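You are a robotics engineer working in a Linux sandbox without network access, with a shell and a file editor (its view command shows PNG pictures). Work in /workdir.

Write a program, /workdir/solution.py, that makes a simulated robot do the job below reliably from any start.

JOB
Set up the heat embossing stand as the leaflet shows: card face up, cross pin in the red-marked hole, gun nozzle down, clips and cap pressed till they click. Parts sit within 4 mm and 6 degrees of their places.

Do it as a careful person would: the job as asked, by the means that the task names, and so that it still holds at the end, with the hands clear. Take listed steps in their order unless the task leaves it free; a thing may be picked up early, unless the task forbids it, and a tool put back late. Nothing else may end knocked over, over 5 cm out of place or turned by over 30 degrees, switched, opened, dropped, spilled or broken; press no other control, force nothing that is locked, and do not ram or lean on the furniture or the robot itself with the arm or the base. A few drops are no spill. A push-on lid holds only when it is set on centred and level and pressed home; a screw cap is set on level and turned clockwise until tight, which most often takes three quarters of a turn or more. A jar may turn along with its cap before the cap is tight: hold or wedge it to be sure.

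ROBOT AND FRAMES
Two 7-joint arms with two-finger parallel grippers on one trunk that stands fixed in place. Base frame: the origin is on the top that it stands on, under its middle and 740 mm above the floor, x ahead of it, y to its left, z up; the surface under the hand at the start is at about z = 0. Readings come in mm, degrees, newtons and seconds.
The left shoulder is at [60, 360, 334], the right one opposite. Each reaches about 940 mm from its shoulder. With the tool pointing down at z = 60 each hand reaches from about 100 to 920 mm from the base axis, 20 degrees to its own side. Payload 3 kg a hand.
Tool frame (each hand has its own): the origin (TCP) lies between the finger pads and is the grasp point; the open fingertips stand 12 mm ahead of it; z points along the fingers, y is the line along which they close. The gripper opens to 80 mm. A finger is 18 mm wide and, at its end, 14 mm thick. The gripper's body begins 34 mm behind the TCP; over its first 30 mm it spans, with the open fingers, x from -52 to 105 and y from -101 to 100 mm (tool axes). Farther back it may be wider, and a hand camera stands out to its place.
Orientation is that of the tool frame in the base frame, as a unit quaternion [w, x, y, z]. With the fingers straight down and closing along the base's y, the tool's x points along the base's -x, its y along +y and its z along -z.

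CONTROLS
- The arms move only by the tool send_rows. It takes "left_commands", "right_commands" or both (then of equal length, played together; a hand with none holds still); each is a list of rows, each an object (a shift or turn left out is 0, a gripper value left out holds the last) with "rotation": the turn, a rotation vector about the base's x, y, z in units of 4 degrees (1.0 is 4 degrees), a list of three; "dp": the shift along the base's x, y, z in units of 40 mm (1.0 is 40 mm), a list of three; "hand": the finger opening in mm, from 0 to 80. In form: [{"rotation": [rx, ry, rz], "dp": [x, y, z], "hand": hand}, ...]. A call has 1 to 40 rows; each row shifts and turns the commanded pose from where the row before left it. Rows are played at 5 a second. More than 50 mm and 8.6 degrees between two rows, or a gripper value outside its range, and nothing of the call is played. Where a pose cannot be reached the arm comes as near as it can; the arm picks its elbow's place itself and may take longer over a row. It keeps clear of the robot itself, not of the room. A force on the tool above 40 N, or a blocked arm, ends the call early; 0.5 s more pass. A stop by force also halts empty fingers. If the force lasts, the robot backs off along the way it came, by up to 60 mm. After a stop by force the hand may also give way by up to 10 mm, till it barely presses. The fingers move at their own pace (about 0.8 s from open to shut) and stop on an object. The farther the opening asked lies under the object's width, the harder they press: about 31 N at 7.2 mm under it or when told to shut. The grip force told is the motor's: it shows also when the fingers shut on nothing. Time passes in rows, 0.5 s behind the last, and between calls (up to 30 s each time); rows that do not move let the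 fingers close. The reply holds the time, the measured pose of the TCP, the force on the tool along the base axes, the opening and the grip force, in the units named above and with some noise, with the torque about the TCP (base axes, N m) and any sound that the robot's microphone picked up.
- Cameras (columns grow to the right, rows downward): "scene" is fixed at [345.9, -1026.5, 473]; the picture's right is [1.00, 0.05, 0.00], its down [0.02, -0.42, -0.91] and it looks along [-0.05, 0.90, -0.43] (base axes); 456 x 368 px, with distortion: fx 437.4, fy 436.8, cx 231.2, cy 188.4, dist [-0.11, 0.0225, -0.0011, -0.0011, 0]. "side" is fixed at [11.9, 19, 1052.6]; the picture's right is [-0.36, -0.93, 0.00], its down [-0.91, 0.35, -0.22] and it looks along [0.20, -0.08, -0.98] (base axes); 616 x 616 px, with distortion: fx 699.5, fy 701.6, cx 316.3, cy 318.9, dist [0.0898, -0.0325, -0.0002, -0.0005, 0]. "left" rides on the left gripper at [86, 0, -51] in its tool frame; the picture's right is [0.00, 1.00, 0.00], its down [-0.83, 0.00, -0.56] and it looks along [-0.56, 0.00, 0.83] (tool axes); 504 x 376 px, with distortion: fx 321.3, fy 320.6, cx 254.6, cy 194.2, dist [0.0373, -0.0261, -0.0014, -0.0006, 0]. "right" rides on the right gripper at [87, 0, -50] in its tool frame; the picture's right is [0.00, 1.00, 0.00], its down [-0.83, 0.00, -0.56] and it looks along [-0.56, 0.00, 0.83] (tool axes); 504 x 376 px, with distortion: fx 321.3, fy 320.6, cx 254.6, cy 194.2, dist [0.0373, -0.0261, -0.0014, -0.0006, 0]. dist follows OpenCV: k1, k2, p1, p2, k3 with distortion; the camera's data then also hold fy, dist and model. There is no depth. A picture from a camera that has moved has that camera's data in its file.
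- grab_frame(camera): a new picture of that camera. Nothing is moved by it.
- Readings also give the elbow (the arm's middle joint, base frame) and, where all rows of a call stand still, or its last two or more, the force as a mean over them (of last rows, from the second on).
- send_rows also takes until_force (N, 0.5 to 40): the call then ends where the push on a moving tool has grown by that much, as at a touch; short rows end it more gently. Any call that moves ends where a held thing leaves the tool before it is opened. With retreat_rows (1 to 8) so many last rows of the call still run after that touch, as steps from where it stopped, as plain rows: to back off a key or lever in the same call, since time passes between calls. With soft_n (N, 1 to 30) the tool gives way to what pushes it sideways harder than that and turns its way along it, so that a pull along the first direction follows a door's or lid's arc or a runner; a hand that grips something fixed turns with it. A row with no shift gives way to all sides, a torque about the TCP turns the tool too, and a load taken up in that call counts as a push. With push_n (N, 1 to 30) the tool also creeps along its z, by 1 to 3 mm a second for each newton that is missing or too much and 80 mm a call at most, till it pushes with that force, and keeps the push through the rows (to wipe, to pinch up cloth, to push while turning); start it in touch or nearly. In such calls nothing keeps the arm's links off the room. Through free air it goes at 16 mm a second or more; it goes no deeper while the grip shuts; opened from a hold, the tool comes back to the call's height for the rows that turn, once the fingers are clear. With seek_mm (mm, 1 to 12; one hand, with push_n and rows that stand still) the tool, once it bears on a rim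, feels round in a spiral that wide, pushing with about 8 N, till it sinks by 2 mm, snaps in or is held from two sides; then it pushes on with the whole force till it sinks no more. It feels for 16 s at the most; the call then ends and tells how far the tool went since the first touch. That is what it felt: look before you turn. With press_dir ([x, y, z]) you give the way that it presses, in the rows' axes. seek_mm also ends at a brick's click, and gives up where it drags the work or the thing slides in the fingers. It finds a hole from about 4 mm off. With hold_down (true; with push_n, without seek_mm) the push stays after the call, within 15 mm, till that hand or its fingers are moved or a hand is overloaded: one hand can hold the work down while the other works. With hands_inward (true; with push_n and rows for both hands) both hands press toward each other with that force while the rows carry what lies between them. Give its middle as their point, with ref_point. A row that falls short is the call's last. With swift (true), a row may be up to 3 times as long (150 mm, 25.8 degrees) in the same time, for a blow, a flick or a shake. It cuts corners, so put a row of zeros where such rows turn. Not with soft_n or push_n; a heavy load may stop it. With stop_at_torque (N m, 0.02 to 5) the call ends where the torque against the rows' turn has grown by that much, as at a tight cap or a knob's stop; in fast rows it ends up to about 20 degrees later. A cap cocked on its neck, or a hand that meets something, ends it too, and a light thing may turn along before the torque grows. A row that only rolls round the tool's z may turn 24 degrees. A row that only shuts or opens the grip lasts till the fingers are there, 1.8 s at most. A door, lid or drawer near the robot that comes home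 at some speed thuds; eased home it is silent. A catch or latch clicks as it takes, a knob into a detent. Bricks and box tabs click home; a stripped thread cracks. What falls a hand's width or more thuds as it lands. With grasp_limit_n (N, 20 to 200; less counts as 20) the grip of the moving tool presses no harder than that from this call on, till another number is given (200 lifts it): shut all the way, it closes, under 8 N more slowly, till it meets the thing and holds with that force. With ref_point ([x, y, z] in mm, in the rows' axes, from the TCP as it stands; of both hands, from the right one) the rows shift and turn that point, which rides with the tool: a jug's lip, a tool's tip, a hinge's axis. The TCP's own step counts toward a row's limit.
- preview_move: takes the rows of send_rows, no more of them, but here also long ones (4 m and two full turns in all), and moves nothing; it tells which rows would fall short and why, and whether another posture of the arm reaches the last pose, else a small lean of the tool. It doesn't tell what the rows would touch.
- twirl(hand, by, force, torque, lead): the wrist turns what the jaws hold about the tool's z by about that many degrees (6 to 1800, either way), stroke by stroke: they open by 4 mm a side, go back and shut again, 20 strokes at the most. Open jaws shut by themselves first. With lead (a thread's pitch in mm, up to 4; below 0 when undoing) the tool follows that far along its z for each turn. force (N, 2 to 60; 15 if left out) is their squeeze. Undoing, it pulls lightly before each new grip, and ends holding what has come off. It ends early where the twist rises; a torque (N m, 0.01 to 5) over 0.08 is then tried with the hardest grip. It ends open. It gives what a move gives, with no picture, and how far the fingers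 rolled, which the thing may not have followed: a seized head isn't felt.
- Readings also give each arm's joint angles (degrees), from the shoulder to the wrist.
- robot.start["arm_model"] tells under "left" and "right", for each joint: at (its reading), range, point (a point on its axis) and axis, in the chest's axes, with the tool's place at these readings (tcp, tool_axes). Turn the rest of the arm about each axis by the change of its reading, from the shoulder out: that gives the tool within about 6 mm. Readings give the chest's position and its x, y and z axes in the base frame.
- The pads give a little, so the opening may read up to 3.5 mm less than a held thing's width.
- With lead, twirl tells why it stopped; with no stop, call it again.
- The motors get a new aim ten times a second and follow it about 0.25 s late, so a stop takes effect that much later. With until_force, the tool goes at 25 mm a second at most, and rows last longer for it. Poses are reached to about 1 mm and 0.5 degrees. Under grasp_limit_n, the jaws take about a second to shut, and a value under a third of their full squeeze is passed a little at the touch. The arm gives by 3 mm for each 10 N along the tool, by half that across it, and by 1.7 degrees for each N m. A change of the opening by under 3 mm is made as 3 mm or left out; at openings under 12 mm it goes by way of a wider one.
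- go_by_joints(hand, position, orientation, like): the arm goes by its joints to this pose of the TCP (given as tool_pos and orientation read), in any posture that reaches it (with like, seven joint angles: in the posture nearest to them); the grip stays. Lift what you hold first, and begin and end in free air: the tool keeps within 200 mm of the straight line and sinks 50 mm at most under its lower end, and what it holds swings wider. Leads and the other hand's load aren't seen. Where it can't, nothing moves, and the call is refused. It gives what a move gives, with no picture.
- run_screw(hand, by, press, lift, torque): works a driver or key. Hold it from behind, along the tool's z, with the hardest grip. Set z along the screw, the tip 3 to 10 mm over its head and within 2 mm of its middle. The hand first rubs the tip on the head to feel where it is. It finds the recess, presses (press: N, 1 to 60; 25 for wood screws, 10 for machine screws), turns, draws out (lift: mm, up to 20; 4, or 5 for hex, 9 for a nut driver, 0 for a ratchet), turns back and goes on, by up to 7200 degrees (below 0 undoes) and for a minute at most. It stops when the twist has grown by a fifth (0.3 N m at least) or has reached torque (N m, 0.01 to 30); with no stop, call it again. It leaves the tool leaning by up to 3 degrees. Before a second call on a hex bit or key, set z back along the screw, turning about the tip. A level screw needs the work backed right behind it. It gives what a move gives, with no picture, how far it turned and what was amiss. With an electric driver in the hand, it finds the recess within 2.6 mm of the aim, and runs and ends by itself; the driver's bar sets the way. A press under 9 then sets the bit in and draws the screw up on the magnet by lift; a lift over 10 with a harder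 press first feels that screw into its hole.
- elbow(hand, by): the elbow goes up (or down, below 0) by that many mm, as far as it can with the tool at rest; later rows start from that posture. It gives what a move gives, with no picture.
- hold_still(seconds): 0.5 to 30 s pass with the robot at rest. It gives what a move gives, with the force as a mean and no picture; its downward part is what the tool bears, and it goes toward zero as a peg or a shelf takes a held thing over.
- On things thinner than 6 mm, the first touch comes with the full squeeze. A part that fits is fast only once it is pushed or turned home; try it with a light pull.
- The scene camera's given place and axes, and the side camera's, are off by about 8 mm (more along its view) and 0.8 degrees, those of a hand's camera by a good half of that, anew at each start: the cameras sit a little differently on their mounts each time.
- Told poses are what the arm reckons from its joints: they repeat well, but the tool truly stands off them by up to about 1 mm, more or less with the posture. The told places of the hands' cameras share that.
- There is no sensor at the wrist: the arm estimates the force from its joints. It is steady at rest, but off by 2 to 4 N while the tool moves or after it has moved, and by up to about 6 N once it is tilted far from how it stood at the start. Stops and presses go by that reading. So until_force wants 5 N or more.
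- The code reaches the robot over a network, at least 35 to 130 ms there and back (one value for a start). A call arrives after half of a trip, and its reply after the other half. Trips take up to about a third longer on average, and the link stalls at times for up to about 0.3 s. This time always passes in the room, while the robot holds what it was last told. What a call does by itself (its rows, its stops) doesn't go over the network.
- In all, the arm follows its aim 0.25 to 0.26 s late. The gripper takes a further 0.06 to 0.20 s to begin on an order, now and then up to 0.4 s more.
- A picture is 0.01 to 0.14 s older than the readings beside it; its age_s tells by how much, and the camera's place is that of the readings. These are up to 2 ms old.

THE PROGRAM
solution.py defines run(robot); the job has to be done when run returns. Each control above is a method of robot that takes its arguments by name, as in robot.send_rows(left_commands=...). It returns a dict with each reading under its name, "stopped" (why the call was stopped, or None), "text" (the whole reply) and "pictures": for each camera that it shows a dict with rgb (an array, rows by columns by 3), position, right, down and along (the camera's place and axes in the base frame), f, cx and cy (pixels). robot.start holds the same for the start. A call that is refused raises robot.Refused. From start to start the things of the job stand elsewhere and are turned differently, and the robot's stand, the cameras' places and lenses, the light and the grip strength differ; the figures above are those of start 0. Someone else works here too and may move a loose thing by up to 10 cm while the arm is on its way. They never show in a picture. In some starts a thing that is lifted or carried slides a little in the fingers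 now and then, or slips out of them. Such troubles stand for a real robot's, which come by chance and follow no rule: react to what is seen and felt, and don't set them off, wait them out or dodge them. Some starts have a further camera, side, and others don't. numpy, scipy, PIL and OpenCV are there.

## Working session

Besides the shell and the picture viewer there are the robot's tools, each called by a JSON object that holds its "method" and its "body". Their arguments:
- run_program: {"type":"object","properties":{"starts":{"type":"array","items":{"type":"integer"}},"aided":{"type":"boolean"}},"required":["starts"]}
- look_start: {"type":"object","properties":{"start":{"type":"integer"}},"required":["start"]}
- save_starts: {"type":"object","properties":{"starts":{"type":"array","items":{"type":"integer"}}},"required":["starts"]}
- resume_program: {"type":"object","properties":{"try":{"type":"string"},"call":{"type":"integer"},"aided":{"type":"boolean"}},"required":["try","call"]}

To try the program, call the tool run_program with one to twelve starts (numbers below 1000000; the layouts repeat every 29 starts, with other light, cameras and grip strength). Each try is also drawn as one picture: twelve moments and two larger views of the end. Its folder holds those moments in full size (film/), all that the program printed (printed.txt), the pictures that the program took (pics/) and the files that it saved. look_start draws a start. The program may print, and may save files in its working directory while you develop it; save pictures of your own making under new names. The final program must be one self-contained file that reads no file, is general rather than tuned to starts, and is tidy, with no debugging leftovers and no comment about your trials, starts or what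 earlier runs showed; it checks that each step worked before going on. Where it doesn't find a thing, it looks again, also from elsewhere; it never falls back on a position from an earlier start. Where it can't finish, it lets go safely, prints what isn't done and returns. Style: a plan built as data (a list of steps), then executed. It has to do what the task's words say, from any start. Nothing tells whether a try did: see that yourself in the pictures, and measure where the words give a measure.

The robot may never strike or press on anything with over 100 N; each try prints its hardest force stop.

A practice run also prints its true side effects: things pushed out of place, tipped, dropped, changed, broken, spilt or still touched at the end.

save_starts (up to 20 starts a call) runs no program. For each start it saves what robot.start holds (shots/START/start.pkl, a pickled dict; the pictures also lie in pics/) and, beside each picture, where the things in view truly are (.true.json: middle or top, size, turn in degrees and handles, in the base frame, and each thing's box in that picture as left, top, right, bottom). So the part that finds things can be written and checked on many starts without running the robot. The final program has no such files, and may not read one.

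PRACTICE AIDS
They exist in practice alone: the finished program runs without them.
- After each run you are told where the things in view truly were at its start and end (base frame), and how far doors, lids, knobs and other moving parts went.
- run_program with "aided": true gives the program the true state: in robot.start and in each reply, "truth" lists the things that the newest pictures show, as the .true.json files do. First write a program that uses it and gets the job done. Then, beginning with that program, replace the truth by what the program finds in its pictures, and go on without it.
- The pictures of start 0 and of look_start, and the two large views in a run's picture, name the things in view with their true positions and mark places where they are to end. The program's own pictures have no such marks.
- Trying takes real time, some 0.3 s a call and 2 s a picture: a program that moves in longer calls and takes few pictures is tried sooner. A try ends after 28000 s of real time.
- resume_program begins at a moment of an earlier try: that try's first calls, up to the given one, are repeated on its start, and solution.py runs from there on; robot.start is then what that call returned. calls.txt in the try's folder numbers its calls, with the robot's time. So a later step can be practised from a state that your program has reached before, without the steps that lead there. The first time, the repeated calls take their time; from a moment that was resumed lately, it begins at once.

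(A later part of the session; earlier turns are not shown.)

```bash
cd /workdir && cat src/f_scene.py src/g_planning.py
```

```text
# ---------------------------------------------------------------- what is known of the worktop

STEADY = 0.05


@dataclass(eq=False)
class Part:
    """A thing of the kit, where it is (if lost: where it was last), and the pictures taken since it came there.

    Its aim is the place that it has been sent to; that becomes its place once it is seen there.
    """
    name: str
    kind: Kind
    body: Body = None
    views: list = field(default_factory=list)
    in_hand: np.ndarray = None
    aim: "Place" = None
    place: "Place" = None
    lost: bool = True
    clicked: bool = False
    sag: float = 0


def redness(points, views, body):
    """How much redder than green these points of a body show; unseen ones count as faintly red."""
    points = carry(body.pose, points)
    seen = [lookup(view.image, view.project(points)[0][None])[0, view.sees(points, body)] for view in views]
    red, green, _ = np.vstack(seen + [[135, 100, 100]]).sum(0)
    return np.log(red / green)


def card_facing(body, views):
    """The card's pose with its copper hexagon toward its -y."""
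    half = patch(range(-18, 19), range(-28, -9), [3])
    return max((Body(CARD, body.pose @ turn(spin * Z)) for spin in (0, 180)), key=lambda b: redness(half, views, b))


def red_band(body, views, height):
    return redness(patch([-10], range(-7, 8), np.arange(-2, 3) + height), views, body)


def column_facing(body, views):
    """The column's pose with its red band toward its -x."""
    return max((Body(COLUMN, body.pose @ turn(spin * Z)) for spin in (0, 90, 180, 270)),
               key=lambda b: max(red_band(b, views, height) for height in HOLES))


class Scene:
    """Both arms, the parts, and all else that is in the way."""

    def __init__(self, robot):
        self.arms = [Arm(robot, name) for name in SIDES]
        self.parts = {name: Part(name, kind) for key, kind in KINDS.items()
                      for name in (["first clip", "second clip"] if key == "clip" else [key])}
        self.base = Part("base", None)
        self.board, self.base_height, self.fixtures, self.walls = None, None, [TABLE], list(WALLS)

    def floors(self, part):
        """The level things that this part may rest on."""
        return [self.board, self.base.body] + [each.body for each in self.parts.values()
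                                               if each.place and each.kind.shape in (TILE, CARD) and each is not part]

    def loose(self, part):
        """The other parts that lie about."""
        return [each for each in self.parts.values() if not (each.lost or each.place or each is part)]

    def others(self, part=None):
        """The things other than this part that are known to be on the worktop."""
        return [each.body for each in (self.base, *self.parts.values()) if not each.lost and each is not part]

    def things(self, part=None):
        """All on the worktop that this part and the hands must keep off, lost parts at their last places too."""
        return self.fixtures + [each.body for each in (self.base, *self.parts.values())
                                if each.body and each is not part]

    def surroundings(self, part=None):
        return self.walls + self.things(part)

    def obstacles(self, part=None):
        return TRUNK + self.surroundings(part)

    def without(self, parts):
        scene = copy(self)
        scene.parts = {name: each for name, each in self.parts.items() if each not in parts}
        return scene

    def find_stand(self, views):
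        """Find the board, the base and the leaflet, and calibrate the cameras on the base."""
        yaws = np.arange(-10, 10.1, 1)
        self.board = likely_places(BOARD, 0, yaws, views)[0]
        guesses = likely_places(BASE, 0, np.arange(0, 360, 3), views, floors=[self.board])
        base = calibrate(best([measure(guess, [0], views, [self.board], [], 8) for guess in guesses])[0], views)
        if agreement(base, views) < 0.25:
            raise Trouble("the base was not found")
        self.base.body, self.base.lost, self.base_height = base, False, base.pose[2, 3]
        self.board = fit(self.board, views, (8, 8, 0.01, 0.01, 0.01, 2), [base])
        foot = likely_places(LEAFLET_FOOT, 0, yaws, views)[0]
        self.fixtures.append(self.board)
        self.walls.append(Body(LEAFLET, foot.pose @ turn(-LEAFLET_SLOPE * Y)))

    def find_at_start(self, part, views):
        """Find a part as it is laid out, and note the rest that it lies on."""
        if part.kind.rest is BLOCK:
            corners = self.board.points[:, :2]
            body, score = search(Shape(COLUMN.prisms + BLOCK.prisms), [0], views, [self.board], self.others(part),
                                 (corners.min(0) + 20, corners.max(0) - 20))
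            self.note(part, body, score, views)
        if not part.body:
            self.find(part, views, part.kind.leans)
        if part.body and part.kind.rest:
            pose = part.body.pose
            ahead = pose[:3, 0] if pose[2, 2] > 0.7 else pose[:3, 2]
            self.fixtures.append(Body(part.kind.rest, frame(
                turn(np.degrees(np.arctan2(ahead[1], ahead[0])) * Z)[:3, :3], [*pose[:2, 3], BOARD.bounds[1][2]])))

    def find(self, part, views, leans, region=WORKTOP, guesses=()):
        others = self.others(part) + self.walls + TRUNK
        self.note(part, *search(part.kind.shape, leans, views, self.floors(part), others, region, guesses), views)

    def note(self, part, body, score, views):
        """Take a match for the part if it is good enough."""
        facing = {CARD: card_facing, COLUMN: column_facing}.get(part.kind.shape, lambda body, views: body)
        if score > FOUND:
            part.body, part.views, part.lost = facing(body, views), list(views), False

    def refine(self, part, view):
        """Measure a resting part anew with a closer view; tell whether it is there."""
        others = self.others(part)
        for views in (part.views + [view], [view]):
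            body, _ = measure_widely(part.body, part.kind.lies, views, self.floors(part), others)
            if agreement(body, [view], others) > FOUND:
                part.body, part.views = body, views
                return True
        return False

    def missing(self, view, besides):
        """The other loose parts that this view should show well and does not."""
        found = []
        for part in self.loose(besides):
            if distance(part.body.middle, view.eye) < 300:
                others, points = self.others(part), part.body.points
                if view.sees(points, None, others).mean() > 0.7:
                    if agreement(fit(part.body, [view], [4] * 6, others, 4), [view], others) < FOUND / 2:
                        found.append(part)
        return found

    def confirm(self, part, views):
        """Measure a part that was set down, and tell whether it shows; it has stayed put unless the views differ."""
        others = self.others(part)
        stayed = fit(part.body, views, (1.5, 1.5, 1, 2, 2, 2), others, 3)
        found = [(stayed, agreement(stayed, views, others))]
        for slide in (0, -7, 7):
            guess = part.body.moved(shift(slide * part.body.pose[:3, 2]))
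            moved, _ = measure(guess, part.kind.lies, views, self.floors(part), others, 7)
            found.append((moved, 0.85 * agreement(moved, views, others)))
            if best(found)[1] > CLEAR:
                break
        body, score = best(found)
        if score > CONFIRMED:
            part.body, part.views = body, list(views)
        return score > CONFIRMED

    def displace(self, part, body):
        """Give a part a new pose; what is placed on it goes along."""
        motion, part.body = body.pose @ inverse(part.body.pose), body
        for guest in self.parts.values():
            if guest.place and guest.place.host is part:
                self.displace(guest, guest.body.moved(motion))

    def take_up_play(self, part, views):
        """Measure how a placed part sits within its play, and how far it sags toward the holder's ring."""
        kind, others = part.kind, self.others(part)
        seats = {sag: Body(kind.shape, part.place.goal @ turn(-sag * Y, 15 * Z)) for sag in kind.sags}
        fits = {sag: fit(seat, views, kind.play, others, 2, pivot=seat.pose[:3, 3]) for sag, seat in seats.items()}
        scores = {sag: agreement(fits[sag], views, others, 25) - STEADY * abs(sag - part.sag) for sag in fits}
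        if max(scores.values()) > 0.25:
            part.sag = max(scores, key=scores.get)
            self.displace(part, fits[part.sag])

    def track(self, views):
        """Measure the stand again, so that it is known as these views show it."""
        base = self.base.body.moved(shift((self.base_height - self.base.body.pose[2, 3]) * Z))
        self.displace(self.base, fit(base, views, (1, 1, 0.7, 0.05, 0.05, 0.7), self.others(self.base), 3))
        for part in (self.parts["column"], self.parts["holder"]):
            if part.place:
                self.take_up_play(part, views)

    def follow_load(self, arm):
        arm.load.body = Body(arm.load.kind.shape, arm.pose @ arm.load.in_hand)

    def measure_load(self, arm, view):
        """Measure how the part sits in the fingers, where it may have slid; tell how well it shows."""
        self.follow_load(arm)
        part = arm.load
        part.body = measure_held(part.body, arm.pose, view, self.others(part))
        part.in_hand = inverse(arm.pose) @ part.body.pose
        return agreement(part.body, [view], self.others(part))


# ---------------------------------------------------------------- planning grips and paths

STAND_OFF = 45
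PLAY_TO_TAKE, PLAY_TO_LEAVE = 12, 8
BERTH = 8
HEADROOM = 14
MIDDLE = 370
REGRIP, MAKESHIFT, TIGHT = 6, 12, 20


@dataclass(eq=False)
class Place:
    """Where a part goes: its pose on a host, and from how far it goes there along which of its own axes.

    The hand aims beyond the pose and is content within the slack; it then presses on by the preload, or till
    the part clicks. The leeway says how far off the part may be measured, across its way and along it.
    A part that bears others is never drawn out again.
    """
    host: Part
    pose: np.ndarray
    travel: float = 15
    way: tuple = (0, 0, -1)
    clicks: bool = False
    bears: bool = False
    slack: float = 1.8
    beyond: float = 2
    preload: float = 0
    stride: float = 1.5
    leeway: tuple = (3.2, 3.2)

    @property
    def goal(self):
        return self.host.body.pose @ self.pose if self.host else self.pose

    @property
    def direction(self):
        return self.goal[:3, :3] @ self.way

    def offset(self, part):
        """How far the part's middle is off, across the way and along it."""
        off = carry(inverse(self.goal), part.body.middle) - part.kind.shape.middle
        return np.linalg.norm(np.cross(off, self.way)), off @ self.way

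    def holds(self, part):
        """Whether the part, as last measured, sits here."""
        off = inverse(self.goal) @ part.body.pose
        spin = np.degrees(np.arctan2(off[1, 0], off[0, 0]))
        return (all(np.abs(self.offset(part)) < self.leeway) and angle(off[:3, 2], Z) < 2 + self.leeway[0]
                and np.abs((spin - np.array(part.kind.spins) + 180) % 360 - 180).min() < 5.1)

    def on_way(self, part):
        """Whether the part is somewhere on the last straight stretch to this place."""
        aside, along = self.offset(part)
        return aside < 8 and -self.travel < along < 10


def resting_place(pose):
    return Place(None, pose, way=tuple(-pose[2, :3]))


@dataclass(eq=False)
class Leg:
    """One grip on a part: the arm, the tool's pose where it takes the part, and where it leaves it."""
    arm: Arm
    taking: np.ndarray
    leaving: np.ndarray
    grip: Grip
    place: Place


def room(tools, points, needs, obstacles, enough=20):
    """For each tool pose, the room to spare round each point that rides on the tool, up to enough."""
    spots = carry(np.reshape(tools, (-1, 4, 4)), points).reshape(-1, 3)
    reach = enough + needs.max()
    gaps = np.full(len(spots), reach, float)
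    for body in obstacles:
        close = body.close(spots, reach)
        if len(close):
            gaps[close] = np.minimum(gaps[close], body.gap(spots[close]))
    return gaps.reshape(-1, len(points)) - needs


def crowding(tools, gap, obstacles, weight=1):
    """For each tool pose, a cost for the hand's nearness to obstacles: steep where tight, endless near a touch."""
    points, needs = hand_points(round(gap))
    costs = np.full(len(tools), np.inf)
    likely = np.flatnonzero(room(tools, points[::23], 0.3 * needs[::23], obstacles, 1).min(1) >= 0)
    for some in np.array_split(likely, len(likely) // 100 + 1):
        spare = room(tools[some], points, needs, obstacles, 8)
        costs[some] = (weight * strain(spare[:, needs > 2].min(1).clip(0), 8, -1)
                       + 8 * np.sqrt(strain((-spare / needs).max(1), 0, 0.7)))
    return costs


def strikes(tool, obstacles):
    """Whether the palm or the wrist would touch an obstacle."""
    points, needs = hand_points(0)
    return (room(tool, points, needs, obstacles) + needs)[0, needs > 3].min() < 0


def kinship(tools, other):
    """One for tool poses that equal the other, fading within some 20 degrees or 60 mm."""
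    return np.exp(-np.square((tools - other) / [0.5, 0.5, 0.5, 60]).sum((-1, -2)))


def stances(scene, part, grips, pose, play, lead, loyalty=0):
    """For each arm and grip, the cost of the best tool pose at the part in this pose, and that tool pose.

    The hand must have room there, on its way off along the fingers, and where it is led in from; it should
    keep a wider berth of loose parts. Loyalty is the rebate for a pose that the hand already stands before.
    """
    spins = np.array([turn(spin * Z) for spin in part.kind.spins])
    tools = pose @ spins @ np.array([grip.pose for grip in grips])[:, None]
    widths = np.array([[grip.width] for grip in grips])
    costs = np.array([awkwardness(arm.side, tools) for arm in scene.arms])
    for cost, arm in zip(costs, scene.arms):
        cost -= loyalty * kinship(tools, backed(arm.pose, -STAND_OFF))
        for failed in arm.shunned:
            cost += 3 * kinship(tools, failed) + 15 * kinship(tools, failed) ** 25
    around = scene.obstacles(part)
    everything = around + [Body(part.kind.shape, pose)]
    checks = [(tools, play, everything, 1, np.inf),
              (backed(tools, STAND_OFF / 2), play, everything, 0, np.inf),
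              (backed(tools, STAND_OFF), play, everything, 0, np.inf),
              (shift(lead) @ tools, play, around, 0.3, np.inf),
              (tools, play + BERTH, [other.body for other in scene.loose(part)], 0, 2.5)]
    for width, (moved, opening, obstacles, weight, most) in itertools.product(np.unique(widths), checks):
        usable = np.isfinite(costs).any(0) & (widths == width)
        costs[:, usable] += np.minimum(crowding(moved[usable], width + opening, obstacles, weight), most)
    return costs.min(2), tools[np.arange(len(tools)), np.argmin(costs, 2)]


def free_places(scene, part):
    """Ways to set a part down on the two emptiest spots of the board."""
    low, high = BOARD.bounds
    spots = carry(scene.board.pose, patch(np.arange(low[0] + 50, high[0] - 40, 15),
                                          np.arange(low[1] + 50, high[1] - 40, 15), [high[2]]))
    things = [body for body in scene.obstacles(part) if body not in (TABLE, scene.board)]
    space = np.min([body.gap(spots + 8 * Z) for body in things], 0).clip(0, 130)
    space += 0.25 * np.minimum(spots[:, 0], 330) - 0.05 * np.abs(spots[:, 1])
    places = []
    for _ in range(2):
        spot = spots[np.argmax(space)]
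        space[distance(spots, spot) < 150] = -np.inf
        for lean in [lean for lean in part.kind.lies + part.kind.tips if lean < 180]:
            for yaw in range(0, 360, 360 if lean == 0 and len(part.kind.spins) > 2 else 45):
                pose = shift(spot) @ turn(yaw * Z) @ turn(lean * Y) @ shift(-part.kind.shape.middle)
                body = set_on([scene.board], Body(part.kind.shape, pose))
                if min(thing.gap(body.points).min() for thing in things) > 10:
                    places.append(resting_place(body.pose))
    return places


def best_leg(scene, part, place, loyalty=0, spares=()):
    """The next grip that brings a part toward its place, by way of free spots if need be; None if there is none."""
    grips = [*part.kind.grips, *spares]

    def leaving(place):
        return stances(scene, part, grips, place.goal, PLAY_TO_LEAVE, -place.travel * place.direction)

    def joint(a, b):
        return a[0] + b[0] + [grip.cost for grip in grips]

    start, end = stances(scene, part, grips, part.body.pose, PLAY_TO_TAKE, 20 * Z, loyalty), leaving(place)
    end[0][:, len(part.kind.grips):] += MAKESHIFT * bool(place.host)
    options = [(joint(start, end), end, place)]
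    if options[0][0].min() > REGRIP + start[0].min():
        spots = {spot: leaving(spot) for spot in free_places(scene, part)}
        last = {spot: joint(there, end).min() + REGRIP for spot, there in spots.items()}
        for spot, there in spots.items():
            rest = min([last[spot]] + [joint(there, spots[other]).min() + REGRIP + last[other] for other in spots])
            options.append((joint(start, there) + rest, there, spot))
    costs, there, place_next = min(options, key=lambda option: option[0].min())
    if costs.min() > TIGHT and part.kind.spares and not spares:
        return best_leg(scene, part, place, loyalty, part.kind.spares)
    if np.isinf(costs.min()):
        return None
    index = np.unravel_index(np.argmin(costs), costs.shape)
    return Leg(scene.arms[index[0]], start[1][index], there[1][index], grips[index[1]], place_next)


def upright(tool):
    return turn(swing(tool[:3, 2], -Z), tool[:3, 3]) @ tool


def through(poses, length=45):
    return [pose for a, b in zip(poses, poses[1:]) for pose in line(a, b, length)]


def crossing(side, start, end, pull, erect):
    """Poses from start to end, pulled toward the middle of the worktop and with the hand erect if asked."""
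    poses = sweep(side, start, end)
    if erect:
        poses = line(start, upright(start)) + sweep(side, upright(start), upright(end)) + line(upright(end), end)
    shares = pull * np.sin(np.pi * np.arange(1, len(poses) + 1) / len(poses))
    return [shift(share * (MIDDLE - carry(pose, -110 * Z)[0]) * X) @ pose for share, pose in zip(shares, poses)]


def routes(scene, arm, start, end, gap, part=None, in_hand=None):
    """Paths up, across and down, each as low as the things on the way allow, the straighter ones first."""
    hand = points, needs = hand_points(round(gap))
    if part:
        load = carry(in_hand, part.kind.shape.skin[0])
        points, needs = np.vstack([points, load]), np.r_[needs, [3] * len(load)]
    obstacles, things = scene.obstacles(part), scene.things(part)
    direct = line(start, end, 8, 3)
    if len(direct) < 4 and room(direct, points, needs, obstacles).min() >= 0:
        yield line(start, end)
    least = min(0, room([start, end], *hand, obstacles).min()) - 1.5
    for erect, pull in itertools.product((False, True), (0, 0.5, 1)):
        for height in np.arange(min(start[2, 3], end[2, 3]), 500, 20):
            up, over = (shift(max(height - pose[2, 3], 0) * Z) @ pose for pose in (start, end))
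            across = [up] + crossing(arm.side, up, over, pull, erect)
            if room(across, points, needs, things).min() < HEADROOM:
                continue
            probes = through(across, 16)
            if (room(probes, points, needs, things).min() >= HEADROOM
                    and room(probes, points, needs, TRUNK + scene.walls).min() >= least):
                if room(line(start, up, 8) + line(over, end, 8), *hand, obstacles).min() >= least:
                    yield through([start] + across + [end])
                break
```

```bash
cd /workdir && cat src/h_skills.py src/i_plan.py
```

```text
# ---------------------------------------------------------------- getting about and looking

OVERVIEW = {"left": [(400, 290, 20), (400, 60, 20), (240, 100, 34), (260, 300, 34)],
            "right": [(400, -400, 20), (400, -170, 20), (240, -70, 34), (260, -270, 34)]}
NOOKS = np.array([(20, -150, 20), (20, 150, 20)])


def go(scene, arm, pose, opening=None):
    """Bring a hand and its load to a pose by the first route that the arm can follow."""
    load = (arm.load, arm.load.in_hand) if arm.load else ()
    for path in routes(scene, arm, arm.pose, pose, max(arm.gap, opening or 0), *load):
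        if arm.reaches(path, scene.surroundings(arm.load)):
            arm.follow(path, opening)
            return arm.raise_elbow()
    raise Trouble(f"the {arm.name} hand has no free path")


def park(scene, arm):
    if not near(arm.pose, arm.parking, 30, 20):
        go(scene, arm, arm.parking)
        arm.untwist()


def make_way(scene, arm):
    for other in scene.arms:
        if other is not arm:
            park(scene, other)


def travel(scene, arm, pose, opening=None):
    """Go to a pose with the other arm out of the way."""
    make_way(scene, arm)
    go(scene, arm, pose, opening)


def look_from(scene, arm, pose):
    travel(scene, arm, pose, 80)
    return arm.look()


def overview(scene):
    """Pictures of the whole worktop from above."""
    return [look_from(scene, arm, arm.aimed([x, y, 400], 0, tilt, 0))
            for arm in scene.arms for x, y, tilt in OVERVIEW[arm.name]]


def look_round(scene, point, length=260, count=2):
    """Pictures of a point from well different sides."""
    ways = list(itertools.product(range(0, 360, 30), (5, 20, 35)))
    tools = np.array([[arm.aimed(point, heading, tilt, length) for heading, tilt in ways] for arm in scene.arms])
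    costs = np.array([awkwardness(arm.side, poses) + 0.5 * near(arm.pose, arm.parking, 30, 20)
                      + np.where(room(poses, *hand_points(80), scene.obstacles()).min(1) > 18, 0, np.inf)
                      for arm, poses in zip(scene.arms, tools)])
    rays = (tools @ CAMERA)[..., :3, 2]
    views = []
    while len(views) < count and np.isfinite(costs.min()):
        index = np.unravel_index(np.argmin(costs), costs.shape)
        costs[index] = np.inf
        with suppress(Trouble):
            views.append(look_from(scene, scene.arms[index[0]], tools[index]))
            costs += 3 * np.exp(-np.square(angle(rays, rays[index]) / 25))
    return views


def survey(scene):
    """Calibrate the hand cameras and find everything."""
    views = overview(scene)
    for arm in scene.arms:
        own = [view for view in views if view.mount is arm.mount]
        find_cast(own)
        find_fingers(finger_view(own))
    middle = likely_places(BASE, 0, np.arange(0, 360, 4), views)[0].middle
    for arm in scene.arms[::-1]:
        views += [look_from(scene, arm, arm.aimed(middle, heading * arm.side, tilt, 330))
                  for heading, tilt in ((-50, 10), (50, 20))]
    scene.find_stand(views)
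    for part in scene.parts.values():
        scene.find_at_start(part, views)
    for part in scene.parts.values():
        if part.lost:
            with suppress(Trouble):
                relocate(scene, part)
    return views


def inspect(scene):
    """Look the stand over from three sides; a part that has left its place counts as loose again."""
    views = look_round(scene, scene.base.body.middle + 50 * Z, 340, 3)
    scene.track(views)
    for part in [part for part in scene.parts.values() if part.place]:
        if not (scene.confirm(part, views) and part.place.holds(part)):
            with suppress(Trouble):
                look_closer(scene, part)
            if part.lost or not part.place.holds(part):
                print(f"The {part.name} has left its place.")
                part.place = None


def relocate(scene, part):
    """Look for a part round the point where it was last and on its way into its place; then everywhere."""
    def look_near(spot, guesses=()):
        views = look_round(scene, spot, 340, 3)
        scene.track(views)
        scene.find(part, views, part.kind.lies, (spot[:2] - 160, spot[:2] + 160), guesses)

    part.lost, aim = True, part.aim
    guesses = [Body(part.kind.shape, shift(-depth * aim.direction) @ aim.goal)
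               for depth in range(0, aim.travel, 14)] if aim else []
    if part.body:
        look_near(part.body.middle, guesses + [part.body])
    if part.lost:
        scene.find(part, overview(scene), part.kind.lies, WORKTOP, guesses)
    for spot in NOOKS:
        if part.lost:
            look_near(spot)
    if part.lost:
        raise Trouble(f"the {part.name} was not found")


# ---------------------------------------------------------------- taking and placing

NUDGES = np.array([(0, 0), (0, 0), (0, 1), (0, -1), (1, 0), (-1, 0), (0, 2), (0, -2), (1, 1), (-1, -1), (1, -1), (-1, 1)])


def opening_for(leg):
    return min(80, leg.grip.width + 30)


def feasible(scene, part, leg):
    """Whether the arm can go through with a leg; the end that it cannot reach is shunned from now on."""
    arm, before = leg.arm, backed(leg.taking, STAND_OFF)
    hover = shift(-leg.place.travel * leg.place.direction) @ leg.leaving
    make_way(scene, arm)
    path = []
    for ways, ends in ((routes(scene, arm, arm.pose, before, opening_for(leg)), [leg.taking]),
                       (routes(scene, arm, leg.taking, hover, leg.grip.width, part, leg.grip.in_hand),
                        [leg.leaving, backed(leg.leaving, STAND_OFF)])):
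        longer = (path + way + through([way[-1], *ends]) for way in ways)
        path = next((each for each in longer if arm.reaches(each, scene.surroundings(part))), None)
        if not path:
            arm.shunned.append(ends[0])
            return False
    return True


def make_room(scene, part, place):
    """Move aside one of the fewest parts that keep the hands from this one; a pot may even leave its ring for it."""
    points = np.vstack([part.body.points, carry(place.goal, part.kind.shape.skin[0])])
    gaps = {other: other.body.gap(points).min() for other in scene.parts.values()
            if not (other.lost or other is part) and (not other.place or other.kind.shape in POTS.values())}
    blockers = sorted((other for other in gaps if gaps[other] < 100), key=lambda other: (not other.place, -gaps[other]))
    if blockers and best_leg(scene.without(blockers), part, place):
        for other in blockers:
            fewer = [each for each in blockers if each is not other]
            if fewer and best_leg(scene.without(fewer), part, place):
                blockers = fewer
        for other in blockers[::-1]:
            for spot in free_places(scene, other):
                leg = best_leg(scene, other, spot)
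                if leg and leg.place is spot:
                    print(f"Moving the {other.name} aside to get at the {part.name}.")
                    return move(scene, other, spot)
    raise Trouble(f"no grip on the {part.name} leaves the hand enough room")


def approach(scene, part, place):
    """Plan a leg and look at the part from just before the grip, till plan and picture agree."""
    looked, looks, doubted = None, 0, []
    for _ in range(24):
        leg = best_leg(scene, part, place, 0.7 * looks)
        if not leg:
            make_room(scene, part, place)
            looked = None
            continue
        arm, before = leg.arm, backed(leg.taking, STAND_OFF)
        if not feasible(scene, part, leg):
            continue
        if looked is arm and near(arm.pose, before, 12, 12):
            return leg
        travel(scene, arm, before, opening_for(leg))
        looked, looks, view = arm, looks + 1, arm.look()
        if not scene.refine(part, view):
            part.lost = True
            raise Trouble(f"the {part.name} is not where it was")
        for other in scene.missing(view, part):
            if other not in doubted:
                print(f"The {other.name} seems to have been moved.")
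                looked, doubted = None, doubted + [other]
                relocate(scene, other)
    raise Trouble(f"no arm reaches the {part.name} and its place")


def take(scene, part, leg):
    """Grip a part; at a thin one the fingertips dig on till they are below it or touch what it lies on."""
    arm, kind, width = leg.arm, part.kind, leg.grip.width
    opening, aim = min(80, width + PLAY_TO_TAKE), backed(leg.taking, -kind.dig)
    arm.follow(line(arm.pose, backed(leg.taking, STAND_OFF)) * 2, opening)
    for rest, step in ((5, 5), (0, 2), (0, 2)):
        if not near(arm.pose, aim, 0.7, 0.7):
            arm.feel(backed(aim, rest), step)
    if not near(arm.pose, leg.taking, 2 + kind.dig, 2):
        raise Trouble(f"the hand touched something on its way to the {part.name}")
    arm.shut(kind.squeeze)
    for _ in range(3):
        if kind.dig and arm.gap > width + 0.4:
            arm.open(opening)
            arm.send(arm.rows([backed(arm.pose, 0.9)]) + [{}])
            arm.shut(kind.squeeze)
    if not width - 4 < arm.gap < width + 2.5:
        raise Trouble(f"the fingers shut to {arm.gap:.0f} mm, which does not fit the {part.name}")
    held = inverse(arm.pose) @ leg.taking
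    centred = shift(-held[1, 3] * Y) @ turn(swing(held[:3, 1], Y), held[:3, 3]) @ held
    arm.load, arm.span = part, width
    part.in_hand, part.views, part.place, part.clicked = centred @ leg.grip.in_hand, [], None, False


def feel_home(arm, home, place):
    """Go on toward the tool's pose at the place while there is headway; tell how far short it ends."""
    direction, before = place.direction, np.inf
    across = unit(np.cross(direction, [0.9, 0.1, 0.1]))
    for _ in range(10):
        left = (home[:3, 3] - arm.pose[:3, 3]) @ direction
        arm.feel(shift((left + place.beyond) * direction) @ arm.pose, force=7 if np.isinf(before) else 10)
        short = (home[:3, 3] - arm.pose[:3, 3]) @ direction
        if short < place.slack or short > before - 1:
            break
        before = short
        arm.wiggle(np.c_[across, np.cross(direction, across), direction])
    return short


def put(scene, part, leg):
    """Bring the part to its place and feel it home, with small nudges while it is held up short."""
    arm, place, clicks = leg.arm, leg.place, leg.arm.clicks
    spin = inverse(place.goal) @ leg.leaving @ leg.grip.in_hand
    tip = np.ptp(part.kind.shape.bounds, axis=0) / 2 * place.way

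    def tool_at(depth, nudge=(0, 0)):
        return shift(depth * place.direction) @ place.goal @ shift([*nudge, 0]) @ spin @ inverse(part.in_hand)

    def draw_back():
        depth = (arm.pose[:3, 3] - tool_at(0)[:3, 3]) @ place.direction
        arm.follow(line(arm.pose, shift(-(depth + place.travel) * place.direction) @ arm.pose, 8))

    scene.follow_load(arm)
    if place.on_way(part):
        if place.bears:
            feel_home(arm, tool_at(0), place)
            return let_go(scene, arm)
        draw_back()
    travel(scene, arm, tool_at(-place.travel))
    for nudge in NUDGES * place.stride:
        view = arm.look()
        scene.measure_load(arm, view)
        if place.host:
            scene.track([view])
        if not near(tool_at(0), leg.leaving, 40, 30) or strikes(tool_at(0), scene.obstacles(part)):
            raise Trouble(f"the {part.name} has slid too far in the fingers")
        arm.settle(tool_at(-place.travel, nudge), carry(part.in_hand, part.kind.shape.middle + tip))
        short = feel_home(arm, tool_at(0, nudge), place)
        if short < place.slack or not place.host:
            break
        draw_back()
    else:
        raise Trouble(f"the {part.name} is held up {short:.0f} mm short of its place")
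    if place.bears and not (scene.measure_load(arm, arm.look()) > FOUND and place.on_way(part)):
        arm.follow(line(arm.pose, shift(-place.travel * place.direction) @ arm.pose, 8))
        raise Trouble(f"the {part.name} has turned in the fingers instead of going in")
    if place.preload:
        arm.send(arm.rows(line(arm.pose, tool_at(place.preload - max(short - 1, 0), nudge), 1.5)) + [{}])
    if place.clicks and arm.clicks == clicks:
        arm.press(place.direction)
    part.clicked = arm.clicks > clicks
    let_go(scene, arm)


def let_go(scene, arm):
    """Open the fingers a little and draw them off."""
    if arm.load:
        scene.follow_load(arm)
    arm.open(arm.gap + PLAY_TO_LEAVE + 1)
    arm.follow(line(arm.pose, backed(arm.pose, STAND_OFF), 10))


def set_aside(scene, part, leg):
    """Set a part down as it now sits in the fingers: on a free spot, where it was taken, or on whatever is below."""
    arm, grip = leg.arm, Grip(inverse(part.in_hand), leg.grip.width, 0)
    index, ways = (scene.arms.index(arm), 0), {}
    for spot in free_places(scene, part) + [resting_place(leg.taking @ leg.grip.in_hand)]:
        costs, tools = stances(scene, part, [grip], spot.goal, PLAY_TO_LEAVE, spot.travel * Z)
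        ways[replace(leg, leaving=tools[index], grip=grip, place=spot)] = costs[index]
    for way in sorted(ways, key=ways.get)[:4]:
        if arm.load and np.isfinite(ways[way]):
            with suppress(Trouble):
                return put(scene, part, way)
    if arm.load:
        arm.feel(shift(-arm.pose[2, 3] * Z) @ arm.pose)
    let_go(scene, arm)


def move(scene, part, place):
    """Carry a part one leg toward its place and look where it has come to rest."""
    leg = approach(scene, part, place)
    try:
        take(scene, part, leg)
        put(scene, part, leg)
    except Trouble:
        leg.arm.shunned += [leg.taking, leg.leaving]
        if leg.arm.load:
            set_aside(scene, part, leg)
        else:
            let_go(scene, leg.arm)
        raise
    check(scene, part, leg.place, leg.arm.look())


def check(scene, part, place, view):
    """Measure a part that has been set down; if it does not show in its place, look from other sides too."""
    scene.track([view])
    if not (scene.confirm(part, [view]) and (place.holds(part) or not place.host)):
        look_closer(scene, part)


def look_closer(scene, part):
    """Measure a part together with the stand from close by; search for it if it does not show there."""
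    views = look_round(scene, part.body.middle, 240 + part.kind.shape.radius / 2)
    scene.track(views)
    if not scene.confirm(part, views):
        relocate(scene, part)


def press_home(scene, part, place):
    """Press on top of a part with the shut fingers."""
    top = part.kind.shape.bounds[1][2] + FINGERTIP
    tools = np.array([part.body.pose @ shift(top * Z) @ turn(heading * Z) @ DOWN for heading in ROUND])
    costs = np.array([awkwardness(arm.side, tools) for arm in scene.arms]) + crowding(tools, 0, scene.obstacles(part))
    if np.isinf(costs.min()):
        raise Trouble(f"there is no room to press the {part.name}")
    index = np.unravel_index(np.argmin(costs), costs.shape)
    arm, tool = scene.arms[index[0]], tools[index[1]]
    travel(scene, arm, backed(tool, STAND_OFF))
    arm.shut()
    arm.feel(backed(tool, -4), 3)
    clicks = arm.clicks
    for step in (1.0, 2.5, 4.0):
        if arm.clicks == clicks:
            arm.press(place.direction, step)
    part.clicked = arm.clicks > clicks
    arm.follow(line(arm.pose, backed(tool, STAND_OFF), 10), 50)
    check(scene, part, place, arm.look())
# ---------------------------------------------------------------- the job

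TRIES = 8


@dataclass
class Step:
    text: str
    part: Part
    place: Place


def ring_colours(base, views):
    """The powder that belongs in each ring."""
    band = tube(37.5, 21.8, 21.8).outline(0, 4)[0]

    def share(ring, powder):
        points = carry(base.pose, band + [*ring, 0])
        return sum(paint_share(view, points, np.full(len(points), powder)) @ view.sees(points) for view in views)

    return max(itertools.permutations(POWDERS), key=lambda order: sum(map(share, RINGS, order)))


def hanging(hole):
    """The gun's pose on the base once its weight has taken up the play of column, holder and ring."""
    column = shift([*SOCKET, PLATE]) @ turn(-1.8 * Y, 15 * Z)
    holder = column @ shift((hole + 2.5) * Z) @ turn(-1.8 * Y, 16 * Z)
    return holder @ shift([0.8 - HOLDER_REACH, 0, 15.8]) @ turn(-1.1 * Y) @ shift(-44 * Z)


def make_plan(scene, views):
    """The steps of the leaflet, in its order."""
    parts, base = scene.parts, scene.base
    column, holder = parts["column"], parts["holder"]
    if column.lost:
        raise Trouble("the column was not found")
    hole = max(HOLES, key=lambda height: red_band(column.body, column.views, height))
    return [
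        Step("lay the tile in its seat", parts["tile"], Place(base, shift([*SEAT, PLATE]), 12)),
        Step("lay the card face up on the tile", parts["card"], Place(base, shift([*SEAT, PLATE + 8]), 12, slack=5.5)),
        *(Step(f"press the {name} on its stud", parts[name], Place(base, shift([*stud, 25]), 13, clicks=True, slack=5))
          for name, stud in zip(("first clip", "second clip"), STUDS)),
        *(Step(f"stand the {powder} pot in its ring", parts[powder + " pot"], Place(base, shift([*ring, PLATE]), 14))
          for powder, ring in zip(ring_colours(base.body, views), RINGS)),
        Step("stand the column in its socket", column, Place(base, shift([*SOCKET, PLATE]), 35, leeway=(6, 3.5))),
        Step("push the pin through the red-marked hole", parts["pin"],
             Place(column, shift([0, -33, hole]) @ turn(-90 * X), 62, (0, 0, 1), bears=True, beyond=0.6, stride=2,
                   leeway=(8, 2.6))),
        Step("lower the holder down the column onto the pin", holder,
             Place(column, shift([0, 0, hole + 2.5]), 72, leeway=(6, 4))),
        Step("press the cap on the column", parts["cap"],
             Place(column, shift([0, 0, 150]), 14, clicks=True, slack=5, leeway=(6, 3.5))),
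        Step("hang the gun nozzle down in the holder's ring", parts["gun"],
             Place(base, hanging(hole), 52, slack=10, beyond=1, preload=3, leeway=(7, 5)))]


def perform(scene, step):
    """Work on a step till a picture shows the part in its place and, where it should, it has clicked."""
    part, place = step.part, step.place
    part.aim, doubtful = place, False
    for _ in range(TRIES):
        try:
            if part.lost:
                relocate(scene, part)
            elif doubtful:
                look_closer(scene, part)
            doubtful = False
            if not place.holds(part):
                move(scene, part, place)
            elif place.clicks and not part.clicked:
                press_home(scene, part, place)
            if place.holds(part) and (part.clicked or not place.clicks):
                part.place = place
        except Trouble as trouble:
            print(f"Trying again, as {trouble}.")
            doubtful = True
        if part.place:
            if part.kind.play:
                scene.take_up_play(part, part.views)
            return
    raise Trouble(f"the {part.name} could not be brought to its place")


def execute(scene, plan):
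    """Do the steps in their order, look the result over, and redo what has come undone."""
    for _ in range(2 * len(plan)):
        if all(step.part.place for step in plan):
            inspect(scene)
        undone = [step for step in plan if not step.part.place]
        if not undone:
            return
        perform(scene, undone[0])
    raise Trouble("parts keep leaving their places")


def run(robot):
    scene, plan = Scene(robot), []
    try:
        plan = make_plan(scene, survey(scene))
        execute(scene, plan)
        print("The stand is set up.")
    except Trouble as trouble:
        print(f"Stopping, as {trouble}.")
        print("Not done:", "; ".join(step.text for step in plan if not step.part.place) or "everything")
    for arm in scene.arms:
        try:
            park(scene, arm)
        except Trouble as trouble:
            print(f"Not parked, as {trouble}.")
```

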